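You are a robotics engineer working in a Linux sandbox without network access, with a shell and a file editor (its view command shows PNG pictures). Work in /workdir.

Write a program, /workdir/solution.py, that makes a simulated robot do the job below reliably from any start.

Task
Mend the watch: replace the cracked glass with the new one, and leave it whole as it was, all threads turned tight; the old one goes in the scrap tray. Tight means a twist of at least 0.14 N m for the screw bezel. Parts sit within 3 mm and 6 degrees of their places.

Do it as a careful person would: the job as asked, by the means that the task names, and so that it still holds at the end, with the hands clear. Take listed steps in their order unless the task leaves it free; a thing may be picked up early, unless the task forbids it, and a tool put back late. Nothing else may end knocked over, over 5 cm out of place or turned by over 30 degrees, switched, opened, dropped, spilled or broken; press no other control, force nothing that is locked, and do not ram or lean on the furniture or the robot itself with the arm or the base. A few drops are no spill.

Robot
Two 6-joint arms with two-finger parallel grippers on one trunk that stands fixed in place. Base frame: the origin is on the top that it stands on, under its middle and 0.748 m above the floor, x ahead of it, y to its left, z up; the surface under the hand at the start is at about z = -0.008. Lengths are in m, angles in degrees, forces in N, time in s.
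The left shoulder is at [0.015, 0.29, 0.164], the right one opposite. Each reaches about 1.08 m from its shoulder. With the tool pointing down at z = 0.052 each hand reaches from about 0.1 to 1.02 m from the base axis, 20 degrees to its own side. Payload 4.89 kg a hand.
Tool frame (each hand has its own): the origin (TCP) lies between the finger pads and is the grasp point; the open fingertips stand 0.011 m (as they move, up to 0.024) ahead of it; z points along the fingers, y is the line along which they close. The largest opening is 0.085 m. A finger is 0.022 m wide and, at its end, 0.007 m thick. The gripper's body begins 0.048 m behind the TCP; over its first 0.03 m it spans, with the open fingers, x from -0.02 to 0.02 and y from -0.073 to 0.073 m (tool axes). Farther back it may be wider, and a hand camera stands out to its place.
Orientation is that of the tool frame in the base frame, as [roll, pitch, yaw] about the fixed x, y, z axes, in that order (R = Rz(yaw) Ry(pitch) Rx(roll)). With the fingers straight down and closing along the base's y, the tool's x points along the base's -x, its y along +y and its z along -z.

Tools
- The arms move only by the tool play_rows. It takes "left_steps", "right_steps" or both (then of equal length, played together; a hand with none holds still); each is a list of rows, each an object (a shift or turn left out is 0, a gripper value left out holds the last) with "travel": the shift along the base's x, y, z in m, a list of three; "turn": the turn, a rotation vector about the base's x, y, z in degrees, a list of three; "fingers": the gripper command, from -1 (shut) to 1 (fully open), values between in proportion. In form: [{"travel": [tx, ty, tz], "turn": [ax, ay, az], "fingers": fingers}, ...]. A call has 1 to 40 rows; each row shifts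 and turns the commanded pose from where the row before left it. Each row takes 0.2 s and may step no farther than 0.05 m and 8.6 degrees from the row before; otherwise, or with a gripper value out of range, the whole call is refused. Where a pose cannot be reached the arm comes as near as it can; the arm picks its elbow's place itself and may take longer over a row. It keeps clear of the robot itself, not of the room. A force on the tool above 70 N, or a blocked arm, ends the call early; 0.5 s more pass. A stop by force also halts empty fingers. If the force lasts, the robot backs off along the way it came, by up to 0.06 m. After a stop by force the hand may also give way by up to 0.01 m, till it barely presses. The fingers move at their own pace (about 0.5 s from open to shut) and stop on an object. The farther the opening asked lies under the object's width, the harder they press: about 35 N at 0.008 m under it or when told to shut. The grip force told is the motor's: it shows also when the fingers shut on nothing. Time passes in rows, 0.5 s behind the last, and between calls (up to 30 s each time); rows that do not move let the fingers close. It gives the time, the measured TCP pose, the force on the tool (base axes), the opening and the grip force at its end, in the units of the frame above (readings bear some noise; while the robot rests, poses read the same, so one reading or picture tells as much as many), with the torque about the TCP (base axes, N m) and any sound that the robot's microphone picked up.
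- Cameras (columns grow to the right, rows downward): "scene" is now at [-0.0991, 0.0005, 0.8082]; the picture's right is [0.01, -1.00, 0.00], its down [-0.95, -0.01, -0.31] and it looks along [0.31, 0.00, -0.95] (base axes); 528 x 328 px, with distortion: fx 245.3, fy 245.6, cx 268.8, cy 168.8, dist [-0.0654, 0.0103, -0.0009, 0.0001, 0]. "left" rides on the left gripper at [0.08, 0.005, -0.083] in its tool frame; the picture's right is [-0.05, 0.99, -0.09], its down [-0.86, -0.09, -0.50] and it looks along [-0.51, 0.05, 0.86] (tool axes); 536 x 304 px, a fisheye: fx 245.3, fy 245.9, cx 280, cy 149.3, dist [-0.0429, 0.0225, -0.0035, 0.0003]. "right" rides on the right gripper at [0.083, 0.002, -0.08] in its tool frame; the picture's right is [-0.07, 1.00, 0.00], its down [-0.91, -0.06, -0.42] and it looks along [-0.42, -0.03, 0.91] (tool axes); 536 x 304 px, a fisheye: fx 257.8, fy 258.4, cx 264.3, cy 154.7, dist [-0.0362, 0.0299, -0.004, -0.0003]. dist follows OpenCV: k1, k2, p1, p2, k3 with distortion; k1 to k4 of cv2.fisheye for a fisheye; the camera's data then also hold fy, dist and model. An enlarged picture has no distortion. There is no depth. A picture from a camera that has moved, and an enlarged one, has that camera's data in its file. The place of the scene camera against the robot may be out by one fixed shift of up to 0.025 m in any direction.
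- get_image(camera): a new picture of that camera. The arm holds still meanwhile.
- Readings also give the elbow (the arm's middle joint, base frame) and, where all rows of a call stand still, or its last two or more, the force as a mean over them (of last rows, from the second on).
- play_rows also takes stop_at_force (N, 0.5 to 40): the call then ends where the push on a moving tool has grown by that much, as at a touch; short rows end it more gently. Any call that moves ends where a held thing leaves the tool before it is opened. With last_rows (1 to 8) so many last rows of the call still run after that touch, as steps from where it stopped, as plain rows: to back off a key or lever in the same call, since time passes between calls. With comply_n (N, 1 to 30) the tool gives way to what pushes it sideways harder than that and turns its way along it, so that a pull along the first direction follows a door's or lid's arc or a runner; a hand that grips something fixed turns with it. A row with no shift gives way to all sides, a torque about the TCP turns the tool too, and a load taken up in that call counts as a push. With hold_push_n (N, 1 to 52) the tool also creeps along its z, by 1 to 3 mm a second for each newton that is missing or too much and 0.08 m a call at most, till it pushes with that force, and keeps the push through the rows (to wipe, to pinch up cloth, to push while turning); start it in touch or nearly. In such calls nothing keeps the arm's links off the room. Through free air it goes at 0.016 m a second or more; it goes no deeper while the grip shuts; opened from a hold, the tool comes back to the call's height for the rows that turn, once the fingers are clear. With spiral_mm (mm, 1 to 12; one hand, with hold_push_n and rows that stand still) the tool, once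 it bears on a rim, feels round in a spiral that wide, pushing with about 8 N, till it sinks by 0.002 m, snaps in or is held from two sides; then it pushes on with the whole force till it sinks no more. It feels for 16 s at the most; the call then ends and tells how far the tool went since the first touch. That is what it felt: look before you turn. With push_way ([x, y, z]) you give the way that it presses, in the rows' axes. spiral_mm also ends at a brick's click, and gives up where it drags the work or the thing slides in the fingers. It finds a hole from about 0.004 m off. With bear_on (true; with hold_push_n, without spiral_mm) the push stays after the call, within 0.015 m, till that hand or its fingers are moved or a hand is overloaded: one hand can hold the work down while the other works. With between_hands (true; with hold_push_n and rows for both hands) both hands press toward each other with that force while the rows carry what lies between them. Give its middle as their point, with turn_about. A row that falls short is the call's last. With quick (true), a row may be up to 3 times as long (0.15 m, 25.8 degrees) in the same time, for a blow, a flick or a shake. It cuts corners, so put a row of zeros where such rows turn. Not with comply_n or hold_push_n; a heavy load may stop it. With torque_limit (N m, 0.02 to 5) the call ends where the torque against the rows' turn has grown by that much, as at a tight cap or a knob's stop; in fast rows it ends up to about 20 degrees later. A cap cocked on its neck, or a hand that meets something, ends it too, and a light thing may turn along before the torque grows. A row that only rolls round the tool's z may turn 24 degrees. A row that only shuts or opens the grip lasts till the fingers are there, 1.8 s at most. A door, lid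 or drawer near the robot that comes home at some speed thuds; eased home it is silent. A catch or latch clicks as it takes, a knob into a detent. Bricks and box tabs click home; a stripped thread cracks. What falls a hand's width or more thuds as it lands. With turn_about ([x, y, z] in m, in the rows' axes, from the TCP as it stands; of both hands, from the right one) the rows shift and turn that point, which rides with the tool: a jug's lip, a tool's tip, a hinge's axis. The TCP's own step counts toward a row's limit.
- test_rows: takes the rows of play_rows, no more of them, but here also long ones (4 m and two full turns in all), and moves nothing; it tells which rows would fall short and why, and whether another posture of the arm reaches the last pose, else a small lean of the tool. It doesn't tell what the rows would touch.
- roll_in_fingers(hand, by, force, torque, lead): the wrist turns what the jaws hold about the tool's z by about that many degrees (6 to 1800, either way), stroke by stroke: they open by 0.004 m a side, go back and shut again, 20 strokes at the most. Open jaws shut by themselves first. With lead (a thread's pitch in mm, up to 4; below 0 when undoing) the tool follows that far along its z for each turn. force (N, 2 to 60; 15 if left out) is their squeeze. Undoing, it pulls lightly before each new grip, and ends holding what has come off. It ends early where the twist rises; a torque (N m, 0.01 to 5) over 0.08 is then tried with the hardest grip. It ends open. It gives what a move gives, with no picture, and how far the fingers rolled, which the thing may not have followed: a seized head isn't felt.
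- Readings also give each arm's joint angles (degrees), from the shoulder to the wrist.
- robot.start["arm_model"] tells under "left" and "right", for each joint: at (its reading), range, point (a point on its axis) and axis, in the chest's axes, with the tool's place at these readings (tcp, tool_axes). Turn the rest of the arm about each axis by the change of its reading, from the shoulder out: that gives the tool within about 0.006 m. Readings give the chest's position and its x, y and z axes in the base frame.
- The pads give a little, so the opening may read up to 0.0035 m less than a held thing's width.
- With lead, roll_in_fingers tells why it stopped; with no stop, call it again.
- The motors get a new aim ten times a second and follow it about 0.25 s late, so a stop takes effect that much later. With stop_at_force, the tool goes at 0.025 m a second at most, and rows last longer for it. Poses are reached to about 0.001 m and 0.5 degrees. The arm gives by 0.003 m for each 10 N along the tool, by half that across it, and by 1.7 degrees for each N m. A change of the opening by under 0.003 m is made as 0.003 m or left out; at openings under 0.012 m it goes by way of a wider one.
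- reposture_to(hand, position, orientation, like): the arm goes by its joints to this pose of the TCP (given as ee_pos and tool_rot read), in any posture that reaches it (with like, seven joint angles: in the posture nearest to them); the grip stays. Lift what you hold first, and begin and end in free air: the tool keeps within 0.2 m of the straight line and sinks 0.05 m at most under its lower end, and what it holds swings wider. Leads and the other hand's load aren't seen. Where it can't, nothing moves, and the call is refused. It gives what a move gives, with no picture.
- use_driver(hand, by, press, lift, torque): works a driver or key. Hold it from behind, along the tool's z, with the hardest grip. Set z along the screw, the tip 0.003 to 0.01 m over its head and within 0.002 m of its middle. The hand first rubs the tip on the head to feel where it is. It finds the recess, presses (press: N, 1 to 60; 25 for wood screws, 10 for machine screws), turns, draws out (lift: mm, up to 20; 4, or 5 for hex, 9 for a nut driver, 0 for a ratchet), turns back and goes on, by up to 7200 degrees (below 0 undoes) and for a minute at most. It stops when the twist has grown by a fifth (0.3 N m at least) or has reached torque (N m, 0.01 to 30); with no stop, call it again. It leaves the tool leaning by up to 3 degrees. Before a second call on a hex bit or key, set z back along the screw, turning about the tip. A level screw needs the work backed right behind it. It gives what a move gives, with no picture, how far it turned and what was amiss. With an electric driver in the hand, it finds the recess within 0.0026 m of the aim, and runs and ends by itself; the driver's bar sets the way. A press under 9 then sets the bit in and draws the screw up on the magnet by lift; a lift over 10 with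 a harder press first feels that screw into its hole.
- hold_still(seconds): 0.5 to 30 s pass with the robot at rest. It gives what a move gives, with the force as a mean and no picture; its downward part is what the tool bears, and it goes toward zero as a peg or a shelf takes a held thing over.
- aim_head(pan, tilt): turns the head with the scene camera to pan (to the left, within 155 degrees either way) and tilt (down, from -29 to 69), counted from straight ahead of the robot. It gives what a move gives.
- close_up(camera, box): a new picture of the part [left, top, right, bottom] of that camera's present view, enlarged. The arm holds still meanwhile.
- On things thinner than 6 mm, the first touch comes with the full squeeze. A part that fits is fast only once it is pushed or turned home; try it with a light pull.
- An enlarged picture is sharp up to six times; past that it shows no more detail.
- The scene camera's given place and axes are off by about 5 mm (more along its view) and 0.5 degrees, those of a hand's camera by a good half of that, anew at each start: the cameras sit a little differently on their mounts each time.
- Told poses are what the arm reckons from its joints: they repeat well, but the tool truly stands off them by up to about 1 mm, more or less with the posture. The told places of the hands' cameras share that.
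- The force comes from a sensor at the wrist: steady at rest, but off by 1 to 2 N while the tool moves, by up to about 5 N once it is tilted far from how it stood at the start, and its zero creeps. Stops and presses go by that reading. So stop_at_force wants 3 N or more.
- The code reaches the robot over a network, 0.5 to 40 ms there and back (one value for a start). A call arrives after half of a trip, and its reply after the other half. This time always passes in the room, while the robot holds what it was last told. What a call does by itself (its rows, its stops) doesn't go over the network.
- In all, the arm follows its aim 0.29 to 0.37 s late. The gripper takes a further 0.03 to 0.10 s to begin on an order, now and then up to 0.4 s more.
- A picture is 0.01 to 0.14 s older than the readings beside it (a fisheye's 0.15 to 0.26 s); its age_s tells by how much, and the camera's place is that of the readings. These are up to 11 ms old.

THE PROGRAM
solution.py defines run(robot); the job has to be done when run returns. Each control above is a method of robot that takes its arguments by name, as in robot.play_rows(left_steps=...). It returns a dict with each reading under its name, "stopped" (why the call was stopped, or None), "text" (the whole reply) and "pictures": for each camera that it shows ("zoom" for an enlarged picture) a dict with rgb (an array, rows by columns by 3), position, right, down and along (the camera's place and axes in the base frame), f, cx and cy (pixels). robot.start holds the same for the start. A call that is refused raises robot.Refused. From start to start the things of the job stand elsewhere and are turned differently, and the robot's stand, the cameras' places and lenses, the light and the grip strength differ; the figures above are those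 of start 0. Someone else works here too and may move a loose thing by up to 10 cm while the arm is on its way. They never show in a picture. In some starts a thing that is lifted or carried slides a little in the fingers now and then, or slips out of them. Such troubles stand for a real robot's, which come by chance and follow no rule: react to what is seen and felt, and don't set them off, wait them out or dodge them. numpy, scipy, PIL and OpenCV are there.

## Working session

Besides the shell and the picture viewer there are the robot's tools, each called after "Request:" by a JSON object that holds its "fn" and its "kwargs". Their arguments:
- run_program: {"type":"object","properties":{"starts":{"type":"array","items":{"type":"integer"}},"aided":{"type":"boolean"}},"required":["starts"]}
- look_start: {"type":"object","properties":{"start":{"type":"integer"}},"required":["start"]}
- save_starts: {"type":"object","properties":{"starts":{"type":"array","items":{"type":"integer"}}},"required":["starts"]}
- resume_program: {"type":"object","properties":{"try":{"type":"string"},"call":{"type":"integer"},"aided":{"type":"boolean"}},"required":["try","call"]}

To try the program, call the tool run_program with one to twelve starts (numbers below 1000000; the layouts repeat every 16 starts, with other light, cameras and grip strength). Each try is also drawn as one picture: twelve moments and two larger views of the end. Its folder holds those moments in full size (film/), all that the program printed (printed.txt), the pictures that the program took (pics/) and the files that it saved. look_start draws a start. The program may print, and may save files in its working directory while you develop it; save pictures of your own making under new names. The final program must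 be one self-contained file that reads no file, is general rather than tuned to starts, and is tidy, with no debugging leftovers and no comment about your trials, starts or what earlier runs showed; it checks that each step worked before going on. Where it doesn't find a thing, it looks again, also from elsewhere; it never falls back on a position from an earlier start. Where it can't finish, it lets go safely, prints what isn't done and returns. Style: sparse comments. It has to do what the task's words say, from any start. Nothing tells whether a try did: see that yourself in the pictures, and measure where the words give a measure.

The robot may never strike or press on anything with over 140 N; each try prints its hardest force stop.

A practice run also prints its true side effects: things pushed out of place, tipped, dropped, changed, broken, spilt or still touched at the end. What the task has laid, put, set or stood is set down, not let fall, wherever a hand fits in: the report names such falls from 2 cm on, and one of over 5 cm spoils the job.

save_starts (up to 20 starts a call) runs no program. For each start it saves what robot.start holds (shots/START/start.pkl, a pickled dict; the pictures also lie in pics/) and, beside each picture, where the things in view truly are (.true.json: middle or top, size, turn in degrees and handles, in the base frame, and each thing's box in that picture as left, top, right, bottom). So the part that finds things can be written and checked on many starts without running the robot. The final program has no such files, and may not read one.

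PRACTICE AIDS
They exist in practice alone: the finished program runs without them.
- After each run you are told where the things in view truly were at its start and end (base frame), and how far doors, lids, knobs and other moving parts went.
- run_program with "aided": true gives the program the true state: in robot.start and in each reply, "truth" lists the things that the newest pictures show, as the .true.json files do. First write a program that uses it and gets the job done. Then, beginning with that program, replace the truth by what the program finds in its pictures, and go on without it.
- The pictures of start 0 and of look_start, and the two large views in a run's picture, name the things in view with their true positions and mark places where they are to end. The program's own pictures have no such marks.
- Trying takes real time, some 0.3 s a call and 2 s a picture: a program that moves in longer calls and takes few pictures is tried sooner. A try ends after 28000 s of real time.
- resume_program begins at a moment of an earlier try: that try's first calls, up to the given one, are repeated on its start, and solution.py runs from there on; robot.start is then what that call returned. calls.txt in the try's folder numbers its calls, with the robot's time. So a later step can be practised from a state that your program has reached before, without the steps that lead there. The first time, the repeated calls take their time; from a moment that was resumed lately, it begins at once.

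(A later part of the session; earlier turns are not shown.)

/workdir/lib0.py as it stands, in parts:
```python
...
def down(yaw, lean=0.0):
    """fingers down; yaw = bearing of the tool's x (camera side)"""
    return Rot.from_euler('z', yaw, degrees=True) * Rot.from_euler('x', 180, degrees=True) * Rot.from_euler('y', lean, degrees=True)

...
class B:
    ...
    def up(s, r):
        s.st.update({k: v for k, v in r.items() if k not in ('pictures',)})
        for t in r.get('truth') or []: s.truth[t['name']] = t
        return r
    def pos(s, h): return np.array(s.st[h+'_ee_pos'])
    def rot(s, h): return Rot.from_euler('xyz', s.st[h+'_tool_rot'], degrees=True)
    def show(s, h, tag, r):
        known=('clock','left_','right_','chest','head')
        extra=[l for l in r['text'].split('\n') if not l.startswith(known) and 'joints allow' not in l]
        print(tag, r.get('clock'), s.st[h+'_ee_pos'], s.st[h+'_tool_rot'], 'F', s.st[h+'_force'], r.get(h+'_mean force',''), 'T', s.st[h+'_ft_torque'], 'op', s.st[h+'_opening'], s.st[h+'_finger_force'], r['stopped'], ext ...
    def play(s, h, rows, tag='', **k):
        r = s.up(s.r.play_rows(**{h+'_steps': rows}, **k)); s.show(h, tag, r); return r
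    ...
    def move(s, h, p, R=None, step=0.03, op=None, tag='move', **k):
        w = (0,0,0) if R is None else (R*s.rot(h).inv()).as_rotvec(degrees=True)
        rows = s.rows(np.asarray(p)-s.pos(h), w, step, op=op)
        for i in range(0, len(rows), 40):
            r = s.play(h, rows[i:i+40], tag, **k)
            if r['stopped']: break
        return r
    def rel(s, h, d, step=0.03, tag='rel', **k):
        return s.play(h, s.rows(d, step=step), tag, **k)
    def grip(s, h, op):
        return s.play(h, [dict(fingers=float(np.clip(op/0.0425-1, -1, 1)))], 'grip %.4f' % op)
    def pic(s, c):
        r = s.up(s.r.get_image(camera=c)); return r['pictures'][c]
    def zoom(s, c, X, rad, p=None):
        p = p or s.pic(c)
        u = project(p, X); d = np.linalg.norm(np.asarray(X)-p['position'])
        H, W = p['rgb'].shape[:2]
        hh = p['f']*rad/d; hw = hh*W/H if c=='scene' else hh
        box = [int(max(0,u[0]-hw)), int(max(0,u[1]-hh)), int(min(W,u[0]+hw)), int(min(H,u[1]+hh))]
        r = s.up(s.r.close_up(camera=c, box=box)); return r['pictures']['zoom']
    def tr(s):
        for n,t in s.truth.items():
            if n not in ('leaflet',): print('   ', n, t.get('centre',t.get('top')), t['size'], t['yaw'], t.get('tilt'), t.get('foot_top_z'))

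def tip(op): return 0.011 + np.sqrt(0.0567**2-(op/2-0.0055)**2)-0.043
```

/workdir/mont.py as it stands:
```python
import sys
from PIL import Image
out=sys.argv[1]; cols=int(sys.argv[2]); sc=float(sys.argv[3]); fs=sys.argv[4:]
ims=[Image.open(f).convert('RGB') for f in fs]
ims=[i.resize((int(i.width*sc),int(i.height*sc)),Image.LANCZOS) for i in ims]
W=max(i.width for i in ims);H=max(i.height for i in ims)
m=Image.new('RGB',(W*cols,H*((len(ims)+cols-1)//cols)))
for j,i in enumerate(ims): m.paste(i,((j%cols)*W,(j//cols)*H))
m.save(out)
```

Request:
{"fn": "run_program", "kwargs": {"starts": [4], "aided": true}}

```text
start 4: the program ran to its end; ended at 49 s after 46 calls; force stops 0; side effects: hunter lid is still touched; picture: runs/006_start4/film.png
truly, at the start (base frame, m): new glass middle [0.21, 0.168, -0.001], turned -158.0 degrees; sealing ring middle [0.191, 0.055, 0.035], turned -95.0 degrees; watch lid middle [0.191, 0.055, 0.038], turned -95.0 degrees; cracked glass middle [0.191, 0.055, 0.037], turned -95.0 degrees; scrap tray top [0.167, -0.139, -0.003], turned 146.0 degrees; leaflet middle [0.452, -0.083, 0.136], turned -81.0 degrees
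truly, at the end (base frame, m): new glass middle [0.21, 0.168, -0.001], turned -158.0 degrees; sealing ring middle [0.191, 0.055, 0.035], turned -95.0 degrees; screw bezel middle [0.191, 0.055, 0.036], turned -95.0 degrees; watch lid middle [0.191, 0.055, 0.094], turned -95.0 degrees; cracked glass middle [0.191, 0.055, 0.037], turned -95.0 degrees; scrap tray top [0.167, -0.139, -0.003], turned 146.0 degrees; scrap tray middle [0.167, -0.139, 0.002], turned 146.0 degrees; leaflet middle [0.452, -0.083, 0.136], turned -81.0 degrees
t ["stopped in row 6 (left hand): the force on the tool changed by as much as was asked; the commanded pose now lies on the row's line, as far along as the tool got"]
hold 32.5 [0.1199, 0.1597, 0.0171] [179.5, -0.3, 90.0] F [-0.2, 0.3, 0.3] [-0.16, 0.18, 0.35] T [-0.05, -0.05, 0.0] op 0.0 28.8 None []
rel 33.4 [0.1196, 0.1598, 0.0372] [179.5, -0.3, 90.0] F [0.0, 0.2, -0.7]  T [-0.03, -0.02, -0.03] op 0.0 28.9 None []
move 34.6 [0.1193, 0.1601, 0.0997] [-180.0, -0.1, 90.0] F [0.0, 0.4, -0.3]  T [-0.07, -0.02, -0.01] op 0.0 29.0 None []
move 36.3 [0.1919, 0.0552, 0.0999] [-179.9, 0.2, 90.0] F [-0.2, 0.2, 0.1]  T [-0.04, -0.02, 0.02] op 0.0732 0.0 None []
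move 38.0 [0.191, 0.0552, 0.053] [-179.9, 0.3, 90.0] F [0.2, 0.6, 0.5]  T [-0.07, 0.02, 0.01] op 0.0732 0.1 None []
grip 0.0000 39.7 [0.1914, 0.0553, 0.0538] [179.9, 0.0, 90.0] F [4.2, 0.3, 0.6] [3.25, 0.38, 0.75] T [-0.03, 0.06, 0.0] op 0.0603 39.4 None []
rel 40.8 [0.1914, 0.0553, 0.0538] [179.9, 0.0, 90.0] F [5.0, -0.6, -2.5]  T [-0.02, 0.09, 0.01] op 0.0603 39.4 None []
rel 41.8 [0.1914, 0.0553, 0.0538] [179.9, 0.0, 90.0] F [5.7, -2.0, -8.3]  T [-0.07, 0.01, 0.0] op 0.0603 39.4 None []
rel 42.9 [0.1909, 0.0551, 0.0586] [179.9, 0.1, 90.0] F [0.2, 0.2, -0.2]  T [-0.04, 0.0, 0.0] op 0.0603 39.2 None ['heard: pop']
rel 43.9 [0.191, 0.0552, 0.0611] [179.9, 0.1, 90.0] F [-0.2, 0.3, -0.4]  T [-0.04, -0.03, -0.01] op 0.0603 39.6 None []
rel 45.0 [0.191, 0.0552, 0.063] [179.9, 0.1, 90.0] F [-0.1, 0.3, -0.7]  T [-0.06, -0.03, -0.02] op 0.0603 39.7 None []
rel 46.0 [0.1909, 0.0553, 0.0649] [179.9, 0.1, 90.0] F [-0.4, -0.1, -0.5]  T [0.0, -0.06, -0.01] op 0.0603 39.7 None []
rel 47.1 [0.1909, 0.0553, 0.0669] [-180.0, 0.0, 90.0] F [-0.6, -0.1, -0.6]  T [0.01, -0.09, -0.03] op 0.0603 39.1 None []
rel 48.1 [0.1907, 0.0554, 0.0692] [179.9, 0.0, 90.0] F [0.1, 0.2, -0.7]  T [-0.03, 0.0, -0.01] op 0.0603 38.9 None []
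rel 49.2 [0.1905, 0.0554, 0.1092] [179.9, 0.1, 90.0] F [0.2, 0.5, -0.5]  T [-0.08, 0.02, -0.01] op 0.0603 38.7 None []
    new glass [0.21, 0.168, -0.001] [0.048, 0.048, 0.012] -158.0 0 [-0.007, 0.005]
    sealing ring [0.191, 0.055, 0.035] [0.049, 0.049, 0.006] -95.0 0 [0.032, 0.038]
    watch lid [0.191, 0.055, 0.094] [0.061, 0.061, 0.015] -95.0 0 [0.086, 0.101]
    cracked glass [0.191, 0.055, 0.037] [0.048, 0.048, 0.012] -95.0 0 [0.03, 0.043]
    scrap tray [0.167, -0.139, 0.002] [0.107, 0.088, 0.018] 146.0 0 [-0.007, 0.011]
    screw bezel [0.191, 0.055, 0.036] [0.055, 0.055, 0.01] -95.0 0 [0.031, 0.041]
```

```bash
cd /workdir; head -28 runs/006_start4/printed.txt | grep -v '^move\|^rel' | cut -c1-900 | sed 's/the commanded pose.*//'; python3 mont.py pics/a.png 3 1.0 runs/006_start4/pics/*zoom.png
```

```text
{'stopped': None, 'text': 'every row is in reach', 'every row is in reach': '', 'truth': [{'name': 'new glass', 'centre': [0.21, 0.168, -0.001], 'size': [0.048, 0.048, 0.012], 'yaw': -158.0, 'tilt': 0, 'foot_top_z': [-0.007, 0.005]}, {'name': 'sealing ring', 'centre': [0.191, 0.055, 0.035], 'size': [0.049, 0.049, 0.006], 'yaw': -95.0, 'tilt': 0, 'foot_top_z': [0.032, 0.038]}, {'name': 'watch lid', 'centre': [0.191, 0.055, 0.038], 'size': [0.061, 0.061, 0.015], 'yaw': -95.0, 'tilt': 0, 'foot_top_z': [0.031, 0.046]}, {'name': 'cracked glass', 'centre': [0.191, 0.055, 0.037], 'size': [0.048, 0.048, 0.012], 'yaw': -95.0, 'tilt': 0, 'foot_top_z': [0.03, 0.043]}, {'name': 'scrap tray', 'top': [0.167, -0.139, -0.003], 'size': [0.099, 0.081], 'yaw': 146.0}, {'name': 'leaflet', 'centre': [0.452, -0.083, 0.136], 'size': [0.454, 0.208, 0.287], 'yaw': -81.0, 'tilt': 0, 'foot_top_z': [-0.007, 0.28]},
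grip 0.0850 10.1 [0.1203, 0.1608, 0.0433] [-179.8, 0.0, 90.0] F [-0.1, 0.0, 0.2] [0.06, 0.09, 0.22] T [0.0, -0.02, 0.01] op 0.0853 0.1 None []
touch 0.0110 12.9 [0.1201, 0.1598, 0.0041] [-179.9, 0.0, 90.0] F [0.1, 0.5, 1.0]  T [-0.08, 0.0, 0.0] op 0.0853 0.1 stopped in row 6 (left hand): the force on the tool changed by as much as was asked; 
hold 13.9 [0.1202, 0.1598, 0.0041] [-179.9, 0.0, 90.0] F [0.2, 0.7, 1.5] [0.14, 0.52, 1.36] T [-0.09, 0.03, 0.01] op 0.0853 0.0 None []
grip 0.0600 16.5 [0.1195, 0.1604, 0.0435] [179.7, 0.1, 90.0] F [-0.1, 0.2, 0.0] [-0.16, 0.09, 0.01] T [-0.04, -0.02, -0.01] op 0.0603 0.1 None []
touch 0.0191 19.1 [0.1198, 0.1598, 0.0121] [-179.9, 0.0, 90.0] F [0.1, 0.5, 1.0]  T [-0.07, 0.02, 0.01] op 0.0603 0.0 stopped in row 6 (left hand): the force on the tool changed by as much as was asked; 
hold 20.1 [0.1199, 0.1598, 0.0121] [-179.9, 0.0, 90.0] F [-0.1, 0.7, 1.1] [0.07, 0.59, 1.16] T [-0.07, 0.0, 0.01] op 0.0603 0.0 None []
grip 0.0400 22.7 [0.1197, 0.1597, 0.0432] [-179.9, -0.4, 90.0] F [-0.2, 0.1, 0.1] [-0.14, 0.03, 0.13] T [-0.02, -0.03, -0.01] op 0.0405 0.1 None []
touch 0.0228 25.3 [0.1209, 0.16, 0.0154] [-179.9, 0.1, 90.0] F [0.0, 0.6, 1.2]  T [-0.1, 0.01, 0.02] op 0.0405 0.0 stopped in row 6 (left hand): the force on the tool changed by as much as was asked; 
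hold 26.3 [0.1209, 0.16, 0.0154] [-179.9, 0.1, 90.0] F [0.2, 0.7, 0.6] [0.12, 0.71, 0.67] T [-0.08, 0.02, 0.02] op 0.0405 0.1 None []
grip 0.0000 28.9 [0.12, 0.1598, 0.0432] [-179.9, 0.2, 90.0] F [-0.3, 0.4, 0.3] [-0.19, 0.41, 0.26] T [-0.06, -0.07, -0.02] op 0.0 28.7 None []
touch 0.0244 31.5 [0.1199, 0.1597, 0.017] [179.6, -0.3, 90.0] F [-0.3, 0.1, 0.4]  T [-0.02, -0.05, 0.0] op 0.0 28.9 stopped in row 6 (left hand): the force on the tool changed by as much as was asked; 
hold 32.5 [0.1199, 0.1597, 0.0171] [179.5, -0.3, 90.0] F [-0.2, 0.3, 0.3] [-0.16, 0.18, 0.35] T [-0.05, -0.05, 0.0] op 0.0 28.8 None []
```

View /workdir/pics/a.png

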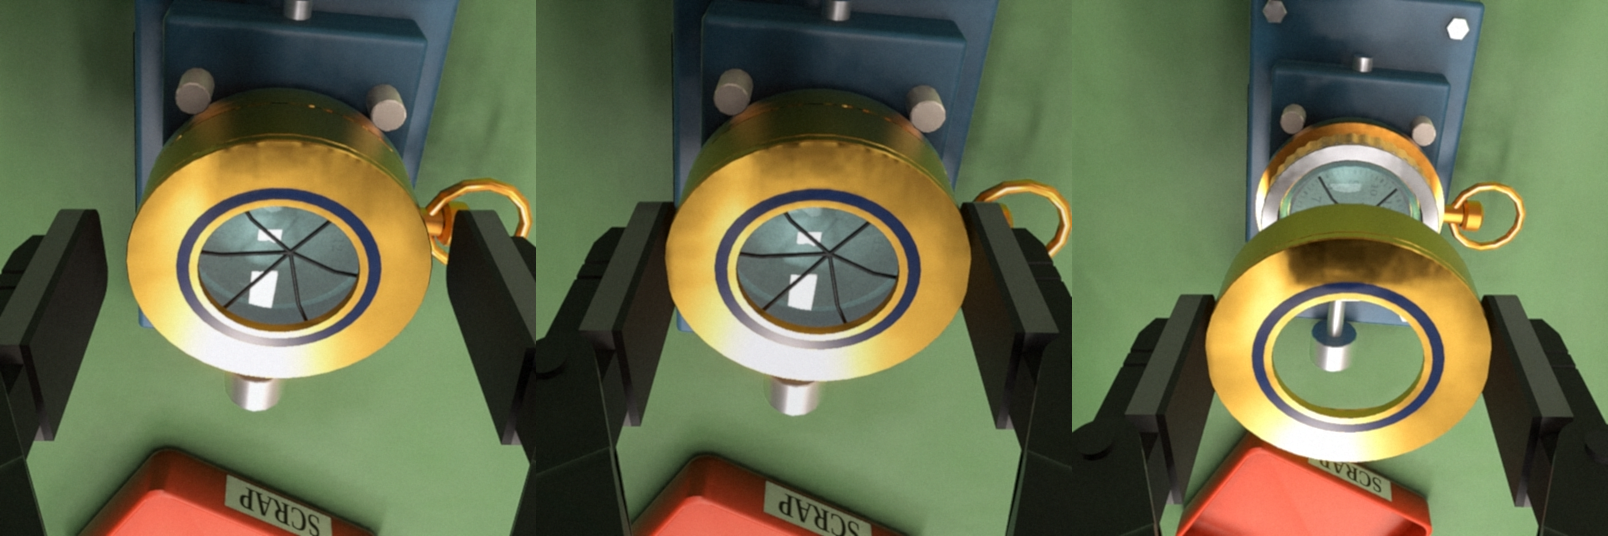

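```bash
cd /workdir; sed -i "s/r\['stopped'\], extra)/str(r['stopped'])[:30], [e[:400] for e in extra if e!=r['stopped'] or 'as much as was asked' not in e])/" lib0.py
cat lib0.py > solution.py; cat >> solution.py <<'EOF'
def run(robot):
    b=B(robot); h='left'
    W=np.array([0.191,0.055,0.038]); zt=-0.007; R=down(90)
    b.move(h,[0.11,0.17,0.11],R)
    b.move(h,[0.11,0.17,zt+0.003+tip(0.06)+0.006],R)
    b.rel(h,[0,0,-0.012],step=0.001,stop_at_force=4,tag='set')
    b.grip(h,0.072)
    b.rel(h,[0,0,0.03]); b.zoom(h,[0.11,0.17,0],0.045)
    b.move(h,[0.11,0.17,0.09],R)
    b.move(h,[W[0],W[1],0.085],R,op=0.065); b.zoom(h,W,0.04)
    b.move(h,[W[0],W[1],0.031+0.0025+tip(0.055)],R,step=0.01)
    b.grip(h,0)
    r=b.up(robot.roll_in_fingers(hand=h,by=-1080,force=30,lead=-1.0)); b.show(h,'roll',r)
    b.zoom(h,W,0.04);b.tr()
EOF
```

```text
(no output)
```

Request:
{"fn": "resume_program", "kwargs": {"try": "006_start4", "call": 46, "aided": true}}

```text
start 4: the program ran to its end; ended at 131 s after 16 calls; force stops 0; side effects: none; picture: runs/007_start4/film.png
truly, at the start (base frame, m): new glass middle [0.21, 0.168, -0.001], turned -158.0 degrees; sealing ring middle [0.191, 0.055, 0.035], turned -95.0 degrees; watch lid middle [0.191, 0.055, 0.038], turned -95.0 degrees; cracked glass middle [0.191, 0.055, 0.037], turned -95.0 degrees; scrap tray top [0.167, -0.139, -0.003], turned 146.0 degrees; leaflet middle [0.452, -0.083, 0.136], turned -81.0 degrees
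truly, at the end (base frame, m): new glass middle [0.21, 0.168, -0.001], turned -158.0 degrees; sealing ring middle [0.191, 0.055, 0.035], turned -95.0 degrees; screw bezel middle [0.191, 0.055, 0.038], turned 94.0 degrees; watch lid middle [0.11, 0.171, 0.0], turned -96.0 degrees; cracked glass middle [0.191, 0.055, 0.037], turned -95.0 degrees; scrap tray top [0.167, -0.139, -0.003], turned 146.0 degrees; scrap tray middle [0.167, -0.139, 0.002], turned 146.0 degrees; leaflet middle [0.452, -0.083, 0.136], turned -81.0 degrees
move 50.9 [0.1102, 0.1698, 0.1092] [-179.8, 0.0, 90.0] F [-0.3, 0.2, -0.9]  T [-0.01, -0.06, 0.0] op 0.0603 39.2 None []
move 52.4 [0.1092, 0.1704, 0.022] [179.8, 0.0, 90.0] F [0.4, 0.4, -0.2]  T [-0.07, 0.05, 0.03] op 0.0603 39.2 None []
set 55.4 [0.1094, 0.1704, 0.0194] [179.8, -0.1, 90.0] F [0.0, 0.4, -0.2]  T [-0.06, -0.02, 0.0] op 0.0603 39.6 None []
grip 0.0720 56.5 [0.1094, 0.1704, 0.0194] [179.8, -0.1, 90.0] F [0.1, 0.5, 0.2] [0.01, 0.34, 0.13] T [-0.06, 0.0, 0.01] op 0.0724 0.2 None []
rel 57.3 [0.1095, 0.1701, 0.0497] [179.8, 0.0, 90.0] F [0.4, 0.7, -0.3]  T [-0.09, 0.05, -0.01] op 0.0724 0.0 None []
move 58.4 [0.1103, 0.1702, 0.0893] [-179.8, 0.1, 90.0] F [-0.2, 0.8, 0.3]  T [-0.11, -0.02, -0.01] op 0.0724 0.1 None []
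move 60.1 [0.1915, 0.0549, 0.0849] [-180.0, -0.4, 90.0] F [0.0, 0.7, 0.9]  T [-0.12, 0.0, -0.01] op 0.0657 0.1 None []
move 61.6 [0.1907, 0.0546, 0.0538] [-179.9, 0.2, 90.0] F [-0.4, 0.1, 0.9]  T [0.0, -0.06, 0.02] op 0.0652 0.1 None []
grip 0.0000 63.3 [0.1913, 0.055, 0.0544] [179.9, 0.2, 90.1] F [3.7, -0.3, 0.9] [2.87, -0.26, 0.93] T [0.03, -0.02, 0.0] op 0.0547 40.0 None []
roll 130.7 [0.1913, 0.0547, 0.057] [-179.4, 0.3, -79.9] F [-0.2, 0.2, -0.1] [-0.07, 0.07, -0.19] T [-0.02, -0.02, 0.0] op 0.0685 0.0 None ['fingers rolled: -910.0', 'strokes: 6']
    new glass [0.21, 0.168, -0.001] [0.048, 0.048, 0.012] -158.0 0 [-0.007, 0.005]
    sealing ring [0.191, 0.055, 0.035] [0.049, 0.049, 0.006] -95.0 0 [0.032, 0.038]
    screw bezel [0.191, 0.055, 0.038] [0.055, 0.055, 0.01] 94.0 0 [0.033, 0.043]
    watch lid [0.11, 0.171, 0.0] [0.061, 0.061, 0.015] -96.0 0 [-0.007, 0.008]
    cracked glass [0.191, 0.055, 0.037] [0.048, 0.048, 0.012] -95.0 0 [0.03, 0.043]
    scrap tray [0.167, -0.139, 0.002] [0.107, 0.088, 0.018] 146.0 0 [-0.007, 0.011]
```

```bash
cd /workdir; cat lib0.py > solution.py; cat >> solution.py <<'EOF'
def run(robot):
    b=B(robot); h='left'
    W=np.array([0.191,0.055,0.038]); zt=-0.007; R=down(90)
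    r=b.up(robot.roll_in_fingers(hand=h,by=-1080,force=30,lead=-1.0)); b.show(h,'roll',r); print(r['text'][-700:])
    b.zoom(h,W,0.04);b.tr()
    b.rel(h,[0,0,0.012],step=0.001,stop_at_force=6)
    b.rel(h,[0,0,0.04],step=0.005,stop_at_force=6)
    b.zoom(h,W+[0,0,0.02],0.05);b.tr()
EOF
cat runs/007_start4/calls.txt | tail -4
```

```text
59 63.3 s play_rows
60 130.7 s roll_in_fingers
61 130.7 s get_image
62 130.8 s close_up
```

Request:
{"fn": "resume_program", "kwargs": {"try": "007_start4", "call": 60, "aided": true}}

```text
start 4: the program ran to its end; ended at 154 s after 7 calls; force stops 0; side effects: hunter bezel is still touched; picture: runs/008_start4/film.png
truly, at the start (base frame, m): new glass middle [0.21, 0.168, -0.001], turned -158.0 degrees; sealing ring middle [0.191, 0.055, 0.035], turned -95.0 degrees; watch lid middle [0.191, 0.055, 0.038], turned -95.0 degrees; cracked glass middle [0.191, 0.055, 0.037], turned -95.0 degrees; scrap tray top [0.167, -0.139, -0.003], turned 146.0 degrees; leaflet middle [0.452, -0.083, 0.136], turned -81.0 degrees
truly, at the end (base frame, m): new glass middle [0.21, 0.168, -0.001], turned -158.0 degrees; sealing ring middle [0.191, 0.055, 0.035], turned -95.0 degrees; screw bezel middle [0.191, 0.055, 0.095], turned -86.0 degrees; watch lid middle [0.11, 0.171, 0.0], turned -96.0 degrees; cracked glass middle [0.191, 0.055, 0.037], turned -95.0 degrees; scrap tray top [0.167, -0.139, -0.003], turned 146.0 degrees; scrap tray middle [0.167, -0.139, 0.002], turned 146.0 degrees; leaflet middle [0.452, -0.083, 0.136], turned -81.0 degrees
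roll 148.5 [0.1913, 0.0542, 0.0621] [-179.4, 0.4, -80.0] F [-0.2, 0.7, -0.5]  T [-0.09, -0.05, -0.02] op 0.0545 39.1 it has come off its thread and ['fingers rolled: -180.0', 'strokes: 2', 'stopped: it has come off its thread and is still held']
7, -0.5]
left_ft_torque: [-0.09, -0.05, -0.02]
left_opening: 0.0545
left_finger_force: 39.1
left_joint angles: [50.5, -0.5, 0.0, 137.1, 136.5, 90.7, 150.5]
left_elbow: [0.0521, 0.4181, 0.5891]
right_ee_pos: [0.5411, -0.1482, 0.3262]
right_tool_rot: [180.0, 0.0, 180.0]
right_force: [0.4, -0.4, 0.3]
right_ft_torque: [0.07, 0.06, 0.0]
right_opening: 0.0853
right_finger_force: 0.1
right_joint angles: [15.4, 6.0, 0.0, 86.7, 92.7, 90.0, 15.4]
right_elbow: [0.101, -0.4011, 0.5869]
chest position: [0.0001, 0.0001, 0.1641]
chest axes: [[1.0, 0.0, 0.0], [0.0, 1.0, 0.0], [0.0, 0.0, 1.0]]
head pan, tilt: [-2.9, 58.6]
fingers rolled: -180.0
strokes: 2
stopped: it has come off its thread and is still held
    new glass [0.21, 0.168, -0.001] [0.048, 0.048, 0.012] -158.0 0 [-0.007, 0.005]
    sealing ring [0.191, 0.055, 0.035] [0.049, 0.049, 0.006] -95.0 0 [0.032, 0.038]
    screw bezel [0.191, 0.055, 0.043] [0.055, 0.055, 0.01] -86.0 1 [0.038, 0.049]
    watch lid [0.11, 0.171, 0.0] [0.061, 0.061, 0.015] -96.0 0 [-0.007, 0.008]
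    cracked glass [0.191, 0.055, 0.037] [0.048, 0.048, 0.012] -95.0 0 [0.03, 0.043]
    scrap tray [0.167, -0.139, 0.002] [0.107, 0.088, 0.018] 146.0 0 [-0.007, 0.011]
rel 151.6 [0.191, 0.0546, 0.0745] [-179.4, 0.4, -80.0] F [0.2, 0.8, -0.4]  T [-0.11, 0.01, -0.03] op 0.0545 39.8 None []
rel 153.8 [0.1911, 0.0539, 0.1144] [-179.4, 0.4, -80.0] F [-0.2, 0.8, 0.0]  T [-0.11, -0.05, -0.03] op 0.0545 39.5 None []
    new glass [0.21, 0.168, -0.001] [0.048, 0.048, 0.012] -158.0 0 [-0.007, 0.005]
    sealing ring [0.191, 0.055, 0.035] [0.049, 0.049, 0.006] -95.0 0 [0.032, 0.038]
    screw bezel [0.191, 0.055, 0.095] [0.055, 0.055, 0.01] -86.0 1 [0.09, 0.101]
    watch lid [0.11, 0.171, 0.0] [0.061, 0.061, 0.015] -96.0 0 [-0.007, 0.008]
    cracked glass [0.191, 0.055, 0.037] [0.048, 0.048, 0.012] -95.0 0 [0.03, 0.043]
    scrap tray [0.167, -0.139, 0.002] [0.107, 0.088, 0.018] 146.0 0 [-0.007, 0.011]
```

```bash
cd /workdir; cat lib0.py > solution.py; cat >> solution.py <<'EOF'
def run(robot):
    b=B(robot); h='left'
    W=np.array([0.191,0.055,0.038]); zt=-0.007; R=down(0)
    b.move(h,[0.28,0.14,0.11],R)
    b.move(h,[0.28,0.14,zt+0.003+tip(0.055)+0.006],R)
    b.rel(h,[0,0,-0.012],step=0.001,stop_at_force=4,tag='set')
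    b.grip(h,0.066)
    b.rel(h,[0,0,0.03]); b.zoom(h,[0.28,0.14,0],0.04)
    b.move(h,[0.28,0.14,0.09],R)
    b.move(h,[W[0],W[1],0.08],R,op=0.06); b.zoom(h,W,0.04)
    b.move(h,[W[0],W[1],0.032+0.001+tip(0.048)],R,step=0.01)
    for op in (0.053,0.050,0.047,0.044,0.04):
        b.grip(h,op)
    b.zoom(h,W,0.04)
    for i in range(5):
        b.rel(h,[0,0,0.003],step=0.001)
    b.zoom(h,W+[0,0,0.015],0.04);b.tr()
    b.rel(h,[0,0,0.03],step=0.005)
    b.zoom(h,W+[0,0,0.03],0.05);b.tr()
EOF
cat runs/008_start4/calls.txt | tail -2
```

```text
66 153.8 s get_image
67 153.8 s close_up
```

Request:
{"fn": "resume_program", "kwargs": {"try": "008_start4", "call": 65, "aided": true}}

```text
start 4: the program ran to its end; ended at 179 s after 29 calls; force stops 0; side effects: none; picture: runs/009_start4/film.png
truly, at the start (base frame, m): new glass middle [0.21, 0.168, -0.001], turned -158.0 degrees; sealing ring middle [0.191, 0.055, 0.035], turned -95.0 degrees; watch lid middle [0.191, 0.055, 0.038], turned -95.0 degrees; cracked glass middle [0.191, 0.055, 0.037], turned -95.0 degrees; scrap tray top [0.167, -0.139, -0.003], turned 146.0 degrees; leaflet middle [0.452, -0.083, 0.136], turned -81.0 degrees
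truly, at the end (base frame, m): new glass middle [0.21, 0.168, -0.001], turned -158.0 degrees; sealing ring middle [0.191, 0.055, 0.035], turned -95.0 degrees; screw bezel middle [0.234, 0.09, 0.014], turned -54.0 degrees; watch lid middle [0.11, 0.171, 0.0], turned -96.0 degrees; cracked glass middle [0.191, 0.055, 0.037], turned -95.0 degrees; scrap tray top [0.167, -0.139, -0.003], turned 146.0 degrees; leaflet middle [0.452, -0.083, 0.136], turned -81.0 degrees; scrap tray middle [0.167, -0.139, 0.002], turned 146.0 degrees
shoulder); short by 0.009 m and 4.0 degrees)']
grip 0.0530 165.4 [0.2359, 0.0984, 0.1267] [179.0, 0.1, -44.0] F [-0.3, -0.1, 0.2] [-0.41, 0.04, 0.29] T [0.02, -0.05, 0.01] op 0.0536 0.1 None []
grip 0.0500 166.2 [0.2359, 0.0985, 0.1266] [179.0, 0.1, -44.0] F [-0.3, 0.1, 0.3] [-0.46, -0.07, 0.3] T [-0.02, -0.05, 0.0] op 0.0504 0.1 None []
grip 0.0470 167.8 [0.2359, 0.0985, 0.1266] [179.0, 0.1, -44.0] F [-0.5, -0.1, 0.4] [-0.42, -0.08, 0.3] T [0.01, -0.08, 0.01] op 0.0476 0.0 None []
grip 0.0440 169.3 [0.2359, 0.0985, 0.1265] [179.0, 0.1, -44.0] F [-0.3, -0.1, 0.2] [-0.43, -0.09, 0.31] T [0.02, -0.05, 0.0] op 0.0444 0.1 None []
grip 0.0400 170.3 [0.2359, 0.0985, 0.1265] [179.0, 0.1, -44.0] F [-0.3, 0.0, 0.3] [-0.43, -0.08, 0.32] T [0.01, -0.04, -0.01] op 0.0405 0.0 None []
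rel 171.6 [0.2361, 0.0988, 0.1293] [179.0, 0.1, -44.0] F [-0.4, 0.4, -0.2]  T [-0.05, -0.06, -0.02] op 0.0405 0.0 None []
rel 172.9 [0.2361, 0.0988, 0.1325] [179.0, 0.1, -44.0] F [-0.1, 0.2, 0.0]  T [-0.04, -0.02, -0.02] op 0.0405 0.0 None []
rel 174.1 [0.2362, 0.0989, 0.1357] [179.0, 0.1, -44.0] F [-0.3, 0.4, 0.0]  T [-0.03, -0.05, -0.02] op 0.0405 0.0 None []
rel 175.4 [0.2361, 0.0986, 0.1383] [179.0, 0.1, -44.0] F [0.0, 0.2, -0.4]  T [-0.02, 0.0, -0.02] op 0.0405 0.0 None []
rel 176.6 [0.2361, 0.0991, 0.1413] [179.0, 0.1, -44.0] F [-0.1, 0.1, -0.3]  T [-0.01, -0.04, -0.01] op 0.0405 0.1 None []
    new glass [0.21, 0.168, -0.001] [0.048, 0.048, 0.012] -158.0 0 [-0.007, 0.005]
    sealing ring [0.191, 0.055, 0.035] [0.049, 0.049, 0.006] -95.0 0 [0.032, 0.038]
    screw bezel [0.234, 0.09, 0.014] [0.055, 0.055, 0.01] -54.0 42 [-0.015, 0.043]
    watch lid [0.11, 0.171, 0.0] [0.061, 0.061, 0.015] -96.0 0 [-0.007, 0.008]
    cracked glass [0.191, 0.055, 0.037] [0.048, 0.048, 0.012] -95.0 0 [0.03, 0.043]
    scrap tray [0.167, -0.139, 0.002] [0.107, 0.088, 0.018] 146.0 0 [-0.007, 0.011]
rel 178.5 [0.2362, 0.099, 0.1713] [179.0, 0.1, -44.0] F [0.3, 0.4, -0.1]  T [-0.06, 0.03, -0.01] op 0.0405 0.0 None []
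    new glass [0.21, 0.168, -0.001] [0.048, 0.048, 0.012] -158.0 0 [-0.007, 0.005]
    sealing ring [0.191, 0.055, 0.035] [0.049, 0.049, 0.006] -95.0 0 [0.032, 0.038]
    screw bezel [0.234, 0.09, 0.014] [0.055, 0.055, 0.01] -54.0 42 [-0.015, 0.043]
    watch lid [0.11, 0.171, 0.0] [0.061, 0.061, 0.015] -96.0 0 [-0.007, 0.008]
    cracked glass [0.191, 0.055, 0.037] [0.048, 0.048, 0.012] -95.0 0 [0.03, 0.043]
    scrap tray [0.167, -0.139, 0.002] [0.107, 0.088, 0.018] 146.0 0 [-0.007, 0.011]
```

```bash
cd /workdir; python3 mont.py pics/a.png 3 0.9 $(ls runs/008_start4/pics/*zoom.png | tail -1) runs/009_start4/pics/*zoom.png
```

```text
(no output)
```

View /workdir/pics/a.png

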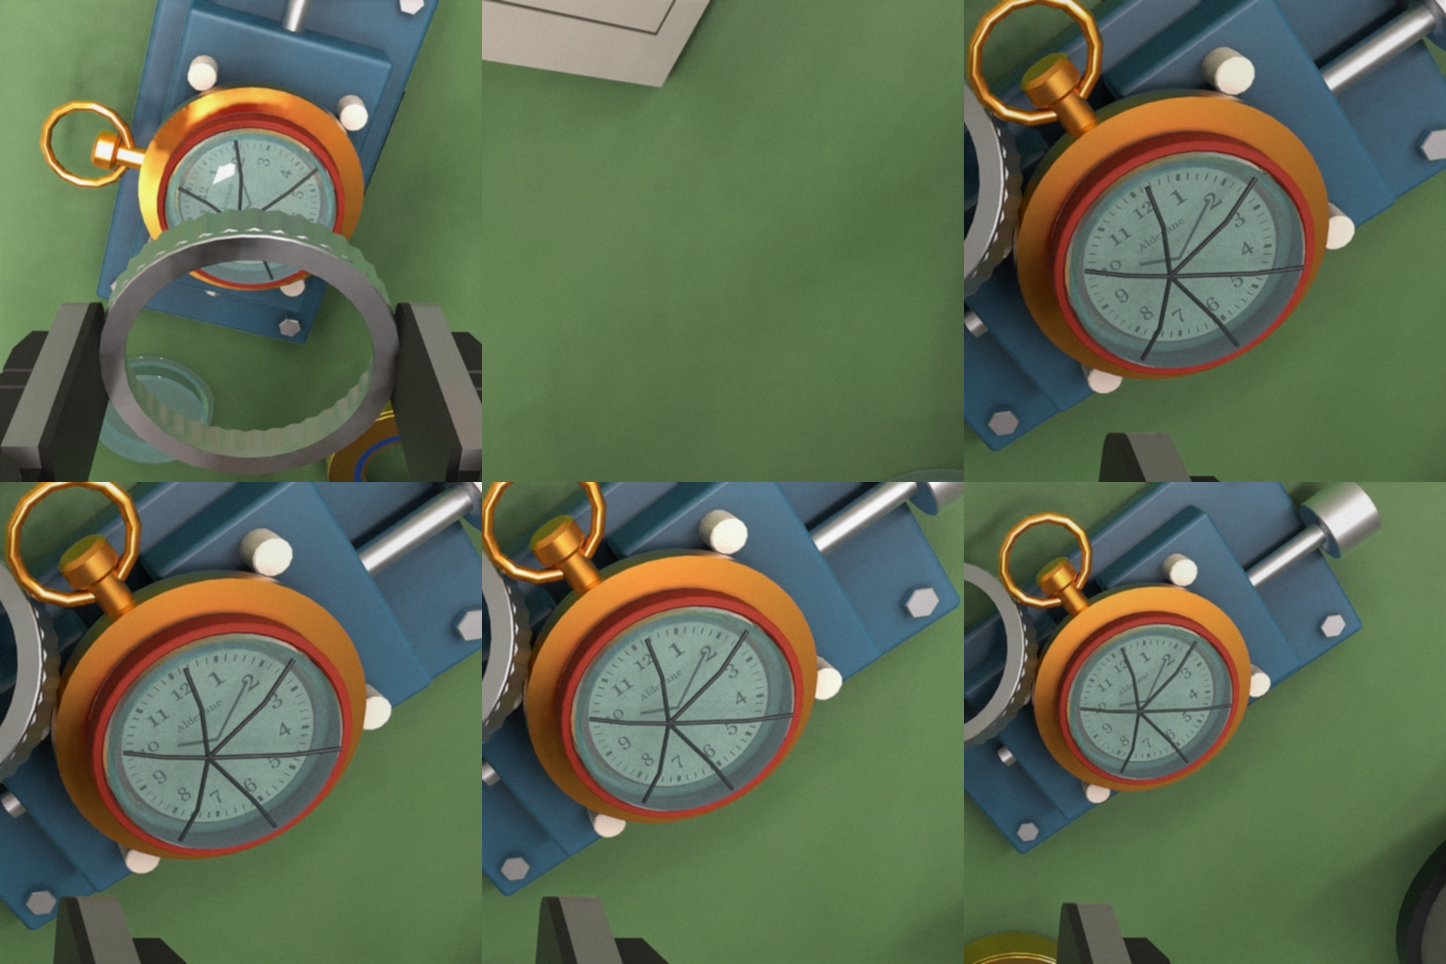

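```bash
cd /workdir; head -3 runs/009_start4/printed.txt | cut -c1-600
python3 - <<'EOF'
s=open('lib0.py').read()
s=s.replace('''    def rel(s,''','''    def yaw(s, h):
        j = s.st[h+'_joint angles']
        est = 180 + (j[6]-j[0]) if h=='left' else -180 - (j[6]-j[0])
        y = s.st[h+'_tool_rot'][2]
        return y + 360*round((est-y)/360)
    def go(s, h, p, yaw, step=0.03, op=None, tag='go', **k):
        y0 = s.yaw(h); d = np.asarray(p)-s.pos(h)
        n = int(max(1, np.ceil(np.linalg.norm(d)/step), np.ceil(abs(yaw-y0)/8)))
        err = (s.rot(h)*down(y0).inv()).as_rotvec()
        Rs = [Rot.from_rotvec(err*(1-i/n))*down(y0+(yaw-y0)*i/n) for i in range(n+1)]
        rows = [dict(travel=(d/n).tolist(), turn=(Rs[i+1]*Rs[i].inv()).as_rotvec(degrees=True).tolist()) for i in range(n)]
        if op is not None: rows[0]['fingers'] = float(np.clip(op/0.0425-1, -1, 1))
        for i in range(0, len(rows), 40):
            r = s.play(h, rows[i:i+40], tag, **k)
            if r['stopped']: break
        return r
    def rel(s,''')
open('lib0.py','w').write(s)
EOF
cat lib0.py > solution.py; cat >> solution.py <<'EOF'
def run(robot):
    b=B(robot); h='left'
    W=np.array([0.191,0.055,0.038]); zt=-0.007; R=90
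    b.go(h,[0.28,0.14,0.11],R)
    b.go(h,[0.28,0.14,zt+0.003+tip(0.055)+0.006],R)
    b.rel(h,[0,0,-0.012],step=0.001,stop_at_force=4,tag='set')
    b.grip(h,0.066)
    b.rel(h,[0,0,0.03]); b.zoom(h,[0.28,0.14,0],0.04)
    b.go(h,[0.28,0.14,0.09],R)
    b.go(h,[W[0],W[1],0.08],R,op=0.06); b.zoom(h,W,0.04)
    b.go(h,[W[0],W[1],0.032+0.001+tip(0.048)],R,step=0.01)
    for op in (0.053,0.050,0.047,0.044,0.04):
        b.grip(h,op)
    b.zoom(h,W,0.04)
    for i in range(5):
        b.rel(h,[0,0,0.003],step=0.001)
    b.zoom(h,W+[0,0,0.015],0.04);b.tr()
    b.rel(h,[0,0,0.03],step=0.005)
    b.zoom(h,W+[0,0,0.03],0.05);b.tr()
EOF
```

```text
move 155.7 [0.232, 0.0935, 0.113] [180.0, 0.0, -45.5] F [-0.3, 0.1, 0.0]  T [-0.02, -0.06, -0.01] op 0.0545 39.5 None ['left hand out of reach, approached as far as the arm can: row 6 (row 6: joint 6 at its end (1 is at the shoulder); short by 0.008 m and 7.0 degrees)']
move 156.5 [0.234, 0.0954, 0.111] [180.0, 0.0, -45.0] F [-0.2, 0.4, -0.2]  T [-0.05, -0.04, 0.0] op 0.0545 39.4 None ['left hand out of reach, approached as far as the arm can: row 1 (row 1: joint 6 at its end (1 is at the shoulder); short by 0.016 m and 7.0 degrees)']
set 159.6 [0.2342, 0.0951, 0.0984] [180.0, 0.0, -45.0] F [-0.2, 0.2, -0.1]  T [-0.04, -0.03, 0.01] op 0.0545 39.1 None []
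```

Request:
{"fn": "resume_program", "kwargs": {"try": "008_start4", "call": 65, "aided": true}}

```text
start 4: the program ran to its end; ended at 183 s after 29 calls; force stops 0; side effects: hunter seal is still touched; picture: runs/010_start4/film.png
truly, at the start (base frame, m): new glass middle [0.21, 0.168, -0.001], turned -158.0 degrees; sealing ring middle [0.191, 0.055, 0.035], turned -95.0 degrees; watch lid middle [0.191, 0.055, 0.038], turned -95.0 degrees; cracked glass middle [0.191, 0.055, 0.037], turned -95.0 degrees; scrap tray top [0.167, -0.139, -0.003], turned 146.0 degrees; leaflet middle [0.452, -0.083, 0.136], turned -81.0 degrees
truly, at the end (base frame, m): new glass middle [0.21, 0.168, -0.001], turned -158.0 degrees; sealing ring middle [0.191, 0.054, 0.081], turned -96.0 degrees; screw bezel middle [0.28, 0.14, -0.002], turned 83.0 degrees; watch lid middle [0.11, 0.171, 0.0], turned -96.0 degrees; cracked glass middle [0.191, 0.054, 0.082], turned -96.0 degrees; scrap tray top [0.167, -0.139, -0.003], turned 146.0 degrees; scrap tray middle [0.167, -0.139, 0.002], turned 146.0 degrees; leaflet middle [0.452, -0.084, 0.136], turned -82.0 degrees
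3, 0.1, 0.3]  T [-0.01, -0.05, 0.02] op 0.0603 0.2 None []
grip 0.0530 169.7 [0.1912, 0.0558, 0.0543] [179.8, 0.2, 89.6] F [-0.2, 0.2, 0.6] [-0.27, 0.04, 0.55] T [-0.02, -0.04, 0.02] op 0.0536 0.0 None []
grip 0.0500 171.2 [0.1912, 0.0558, 0.0543] [179.8, 0.2, 89.6] F [-0.2, 0.0, 0.5] [-0.26, 0.05, 0.57] T [0.01, -0.04, 0.02] op 0.0504 0.1 None []
grip 0.0470 172.8 [0.1912, 0.0558, 0.0543] [179.8, 0.2, 89.6] F [-0.4, 0.1, 0.8] [-0.29, 0.07, 0.72] T [-0.01, -0.06, 0.02] op 0.0489 17.1 None []
grip 0.0440 173.6 [0.1912, 0.0558, 0.0543] [179.8, 0.2, 89.6] F [-0.2, -0.1, 1.2] [-0.29, 0.04, 0.79] T [0.03, -0.03, 0.02] op 0.0489 17.9 None []
grip 0.0400 174.7 [0.1912, 0.0549, 0.0543] [179.8, 0.2, 89.6] F [0.0, 0.5, 0.8] [-0.1, 0.37, 0.74] T [-0.03, -0.02, 0.02] op 0.0489 30.9 None []
rel 176.0 [0.191, 0.0549, 0.0576] [179.8, 0.2, 89.6] F [-0.3, 0.5, -0.1]  T [-0.08, -0.04, -0.01] op 0.0489 30.4 None []
rel 177.2 [0.1912, 0.055, 0.0609] [179.8, 0.2, 89.6] F [-0.2, 0.6, -0.3]  T [-0.08, -0.04, -0.02] op 0.0489 30.6 None []
rel 178.5 [0.1912, 0.055, 0.064] [179.8, 0.2, 89.6] F [0.1, 0.1, -0.3]  T [0.0, 0.01, -0.02] op 0.0489 30.1 None []
rel 179.7 [0.1913, 0.0548, 0.0666] [179.8, 0.2, 89.6] F [0.1, 0.9, 0.1]  T [-0.12, 0.01, -0.02] op 0.0489 30.9 None []
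rel 181.0 [0.1912, 0.0549, 0.0694] [179.8, 0.2, 89.6] F [-0.6, 0.5, -0.3]  T [-0.07, -0.1, -0.02] op 0.0489 30.5 None []
    new glass [0.21, 0.168, -0.001] [0.048, 0.048, 0.012] -158.0 0 [-0.007, 0.005]
    sealing ring [0.191, 0.054, 0.05] [0.049, 0.049, 0.006] -96.0 0 [0.047, 0.053]
    screw bezel [0.28, 0.14, -0.002] [0.055, 0.055, 0.01] 83.0 0 [-0.007, 0.003]
    watch lid [0.11, 0.171, 0.0] [0.061, 0.061, 0.015] -96.0 0 [-0.007, 0.008]
    cracked glass [0.191, 0.054, 0.052] [0.048, 0.048, 0.012] -96.0 0 [0.046, 0.058]
    scrap tray [0.167, -0.139, 0.002] [0.107, 0.088, 0.018] 146.0 0 [-0.007, 0.011]
rel 182.9 [0.1909, 0.0553, 0.0998] [179.8, 0.2, 89.6] F [-0.2, 0.3, -0.5]  T [-0.03, -0.05, -0.02] op 0.0489 31.0 None []
    new glass [0.21, 0.168, -0.001] [0.048, 0.048, 0.012] -158.0 0 [-0.007, 0.005]
    sealing ring [0.191, 0.054, 0.081] [0.049, 0.049, 0.006] -96.0 0 [0.077, 0.084]
    screw bezel [0.28, 0.14, -0.002] [0.055, 0.055, 0.01] 83.0 0 [-0.007, 0.003]
    watch lid [0.11, 0.171, 0.0] [0.061, 0.061, 0.015] -96.0 0 [-0.007, 0.008]
    cracked glass [0.191, 0.054, 0.082] [0.048, 0.048, 0.012] -96.0 0 [0.076, 0.088]
    scrap tray [0.167, -0.139, 0.002] [0.107, 0.088, 0.018] 146.0 0 [-0.007, 0.011]
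```

```bash
cd /workdir; python3 mont.py pics/a.png 3 0.9 runs/010_start4/pics/*zoom.png; head -9 runs/010_start4/printed.txt
```

```text
go 159.3 [0.2799, 0.1401, 0.1099] [180.0, 0.1, 90.2] F [-0.2, -0.2, -0.5]  T [0.0, -0.04, -0.01] op 0.0545 39.5 None []
go 160.5 [0.2798, 0.1404, 0.0221] [179.9, 0.1, 89.7] F [-0.3, 0.1, 0.4]  T [-0.01, -0.04, 0.01] op 0.0545 39.4 None []
set 162.5 [0.2799, 0.1404, 0.0168] [179.9, 0.1, 89.7] F [0.7, -0.1, 0.7]  T [0.03, 0.07, 0.01] op 0.0545 39.3 stopped in row 7 (left hand):  []
grip 0.0660 163.6 [0.2799, 0.1404, 0.0168] [179.9, 0.1, 89.7] F [0.5, 0.0, 0.7] [0.46, 0.0, 0.65] T [0.02, 0.07, 0.01] op 0.0664 0.1 None []
rel 164.4 [0.2799, 0.1404, 0.0474] [179.9, 0.2, 89.7] F [0.1, 0.3, -0.3]  T [-0.03, 0.01, -0.02] op 0.0664 0.1 None []
go 165.6 [0.2799, 0.1404, 0.0896] [-179.9, -0.2, 90.1] F [-0.1, 0.6, -0.6]  T [-0.08, -0.03, -0.02] op 0.0664 0.0 None []
go 167.2 [0.1911, 0.0543, 0.08] [-179.9, -0.3, 90.2] F [-0.2, 0.7, 0.4]  T [-0.1, -0.03, -0.01] op 0.0603 0.1 None []
go 168.5 [0.1912, 0.0558, 0.0544] [179.8, 0.2, 89.6] F [-0.3, 0.1, 0.3]  T [-0.01, -0.05, 0.02] op 0.0603 0.2 None []
grip 0.0530 169.7 [0.1912, 0.0558, 0.0543] [179.8, 0.2, 89.6] F [-0.2, 0.2, 0.6] [-0.27, 0.04, 0.55] T [-0.02, -0.04, 0.02] op 0.0536 0.0 None []
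```

View /workdir/pics/a.png

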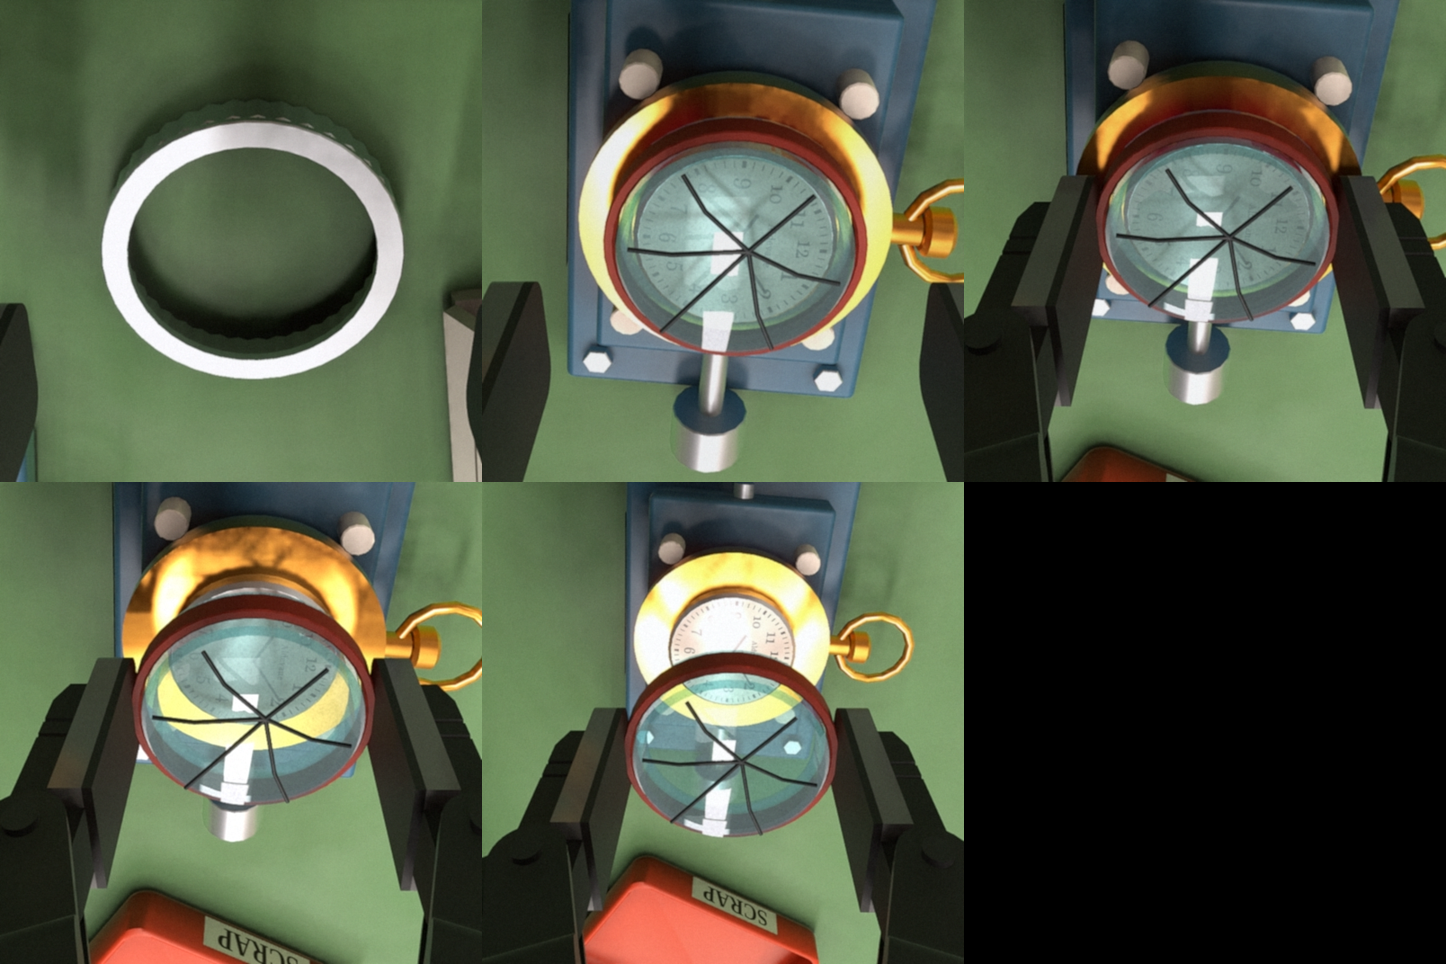

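```bash
cd /workdir; cat runs/010_start4/calls.txt | sed -n 66,80p | tr '\n' ';'; cat lib0.py > solution.py; cat >> solution.py <<'EOF'
def run(robot):
    b=B(robot); h='left'
    W=np.array([0.191,0.055,0.038]); zt=-0.007; R=90
    def t():
        b.pic(h)
        for n in ('sealing ring','cracked glass'): print('     ',b.truth[n])
    for zz,op in ((0.036,0.047),(0.035,0.0484)):
        b.go(h,[W[0],W[1],zz+tip(0.049)],R,step=0.005)
        b.grip(h,op)
        b.rel(h,[0,0,0.003],step=0.001); t()
        b.rel(h,[0,0,-0.003],step=0.001)
        b.grip(h,0.056); t()
EOF
```

```text
66 159.3 s play_rows;67 160.5 s play_rows;68 162.5 s play_rows;69 163.6 s play_rows;70 164.4 s play_rows;71 164.5 s get_image;72 164.5 s close_up;73 165.6 s play_rows;74 167.2 s play_rows;75 167.2 s get_image;76 167.2 s close_up;77 168.5 s play_rows;78 169.7 s play_rows;79 171.2 s play_rows;80 172.8 s play_rows;
```

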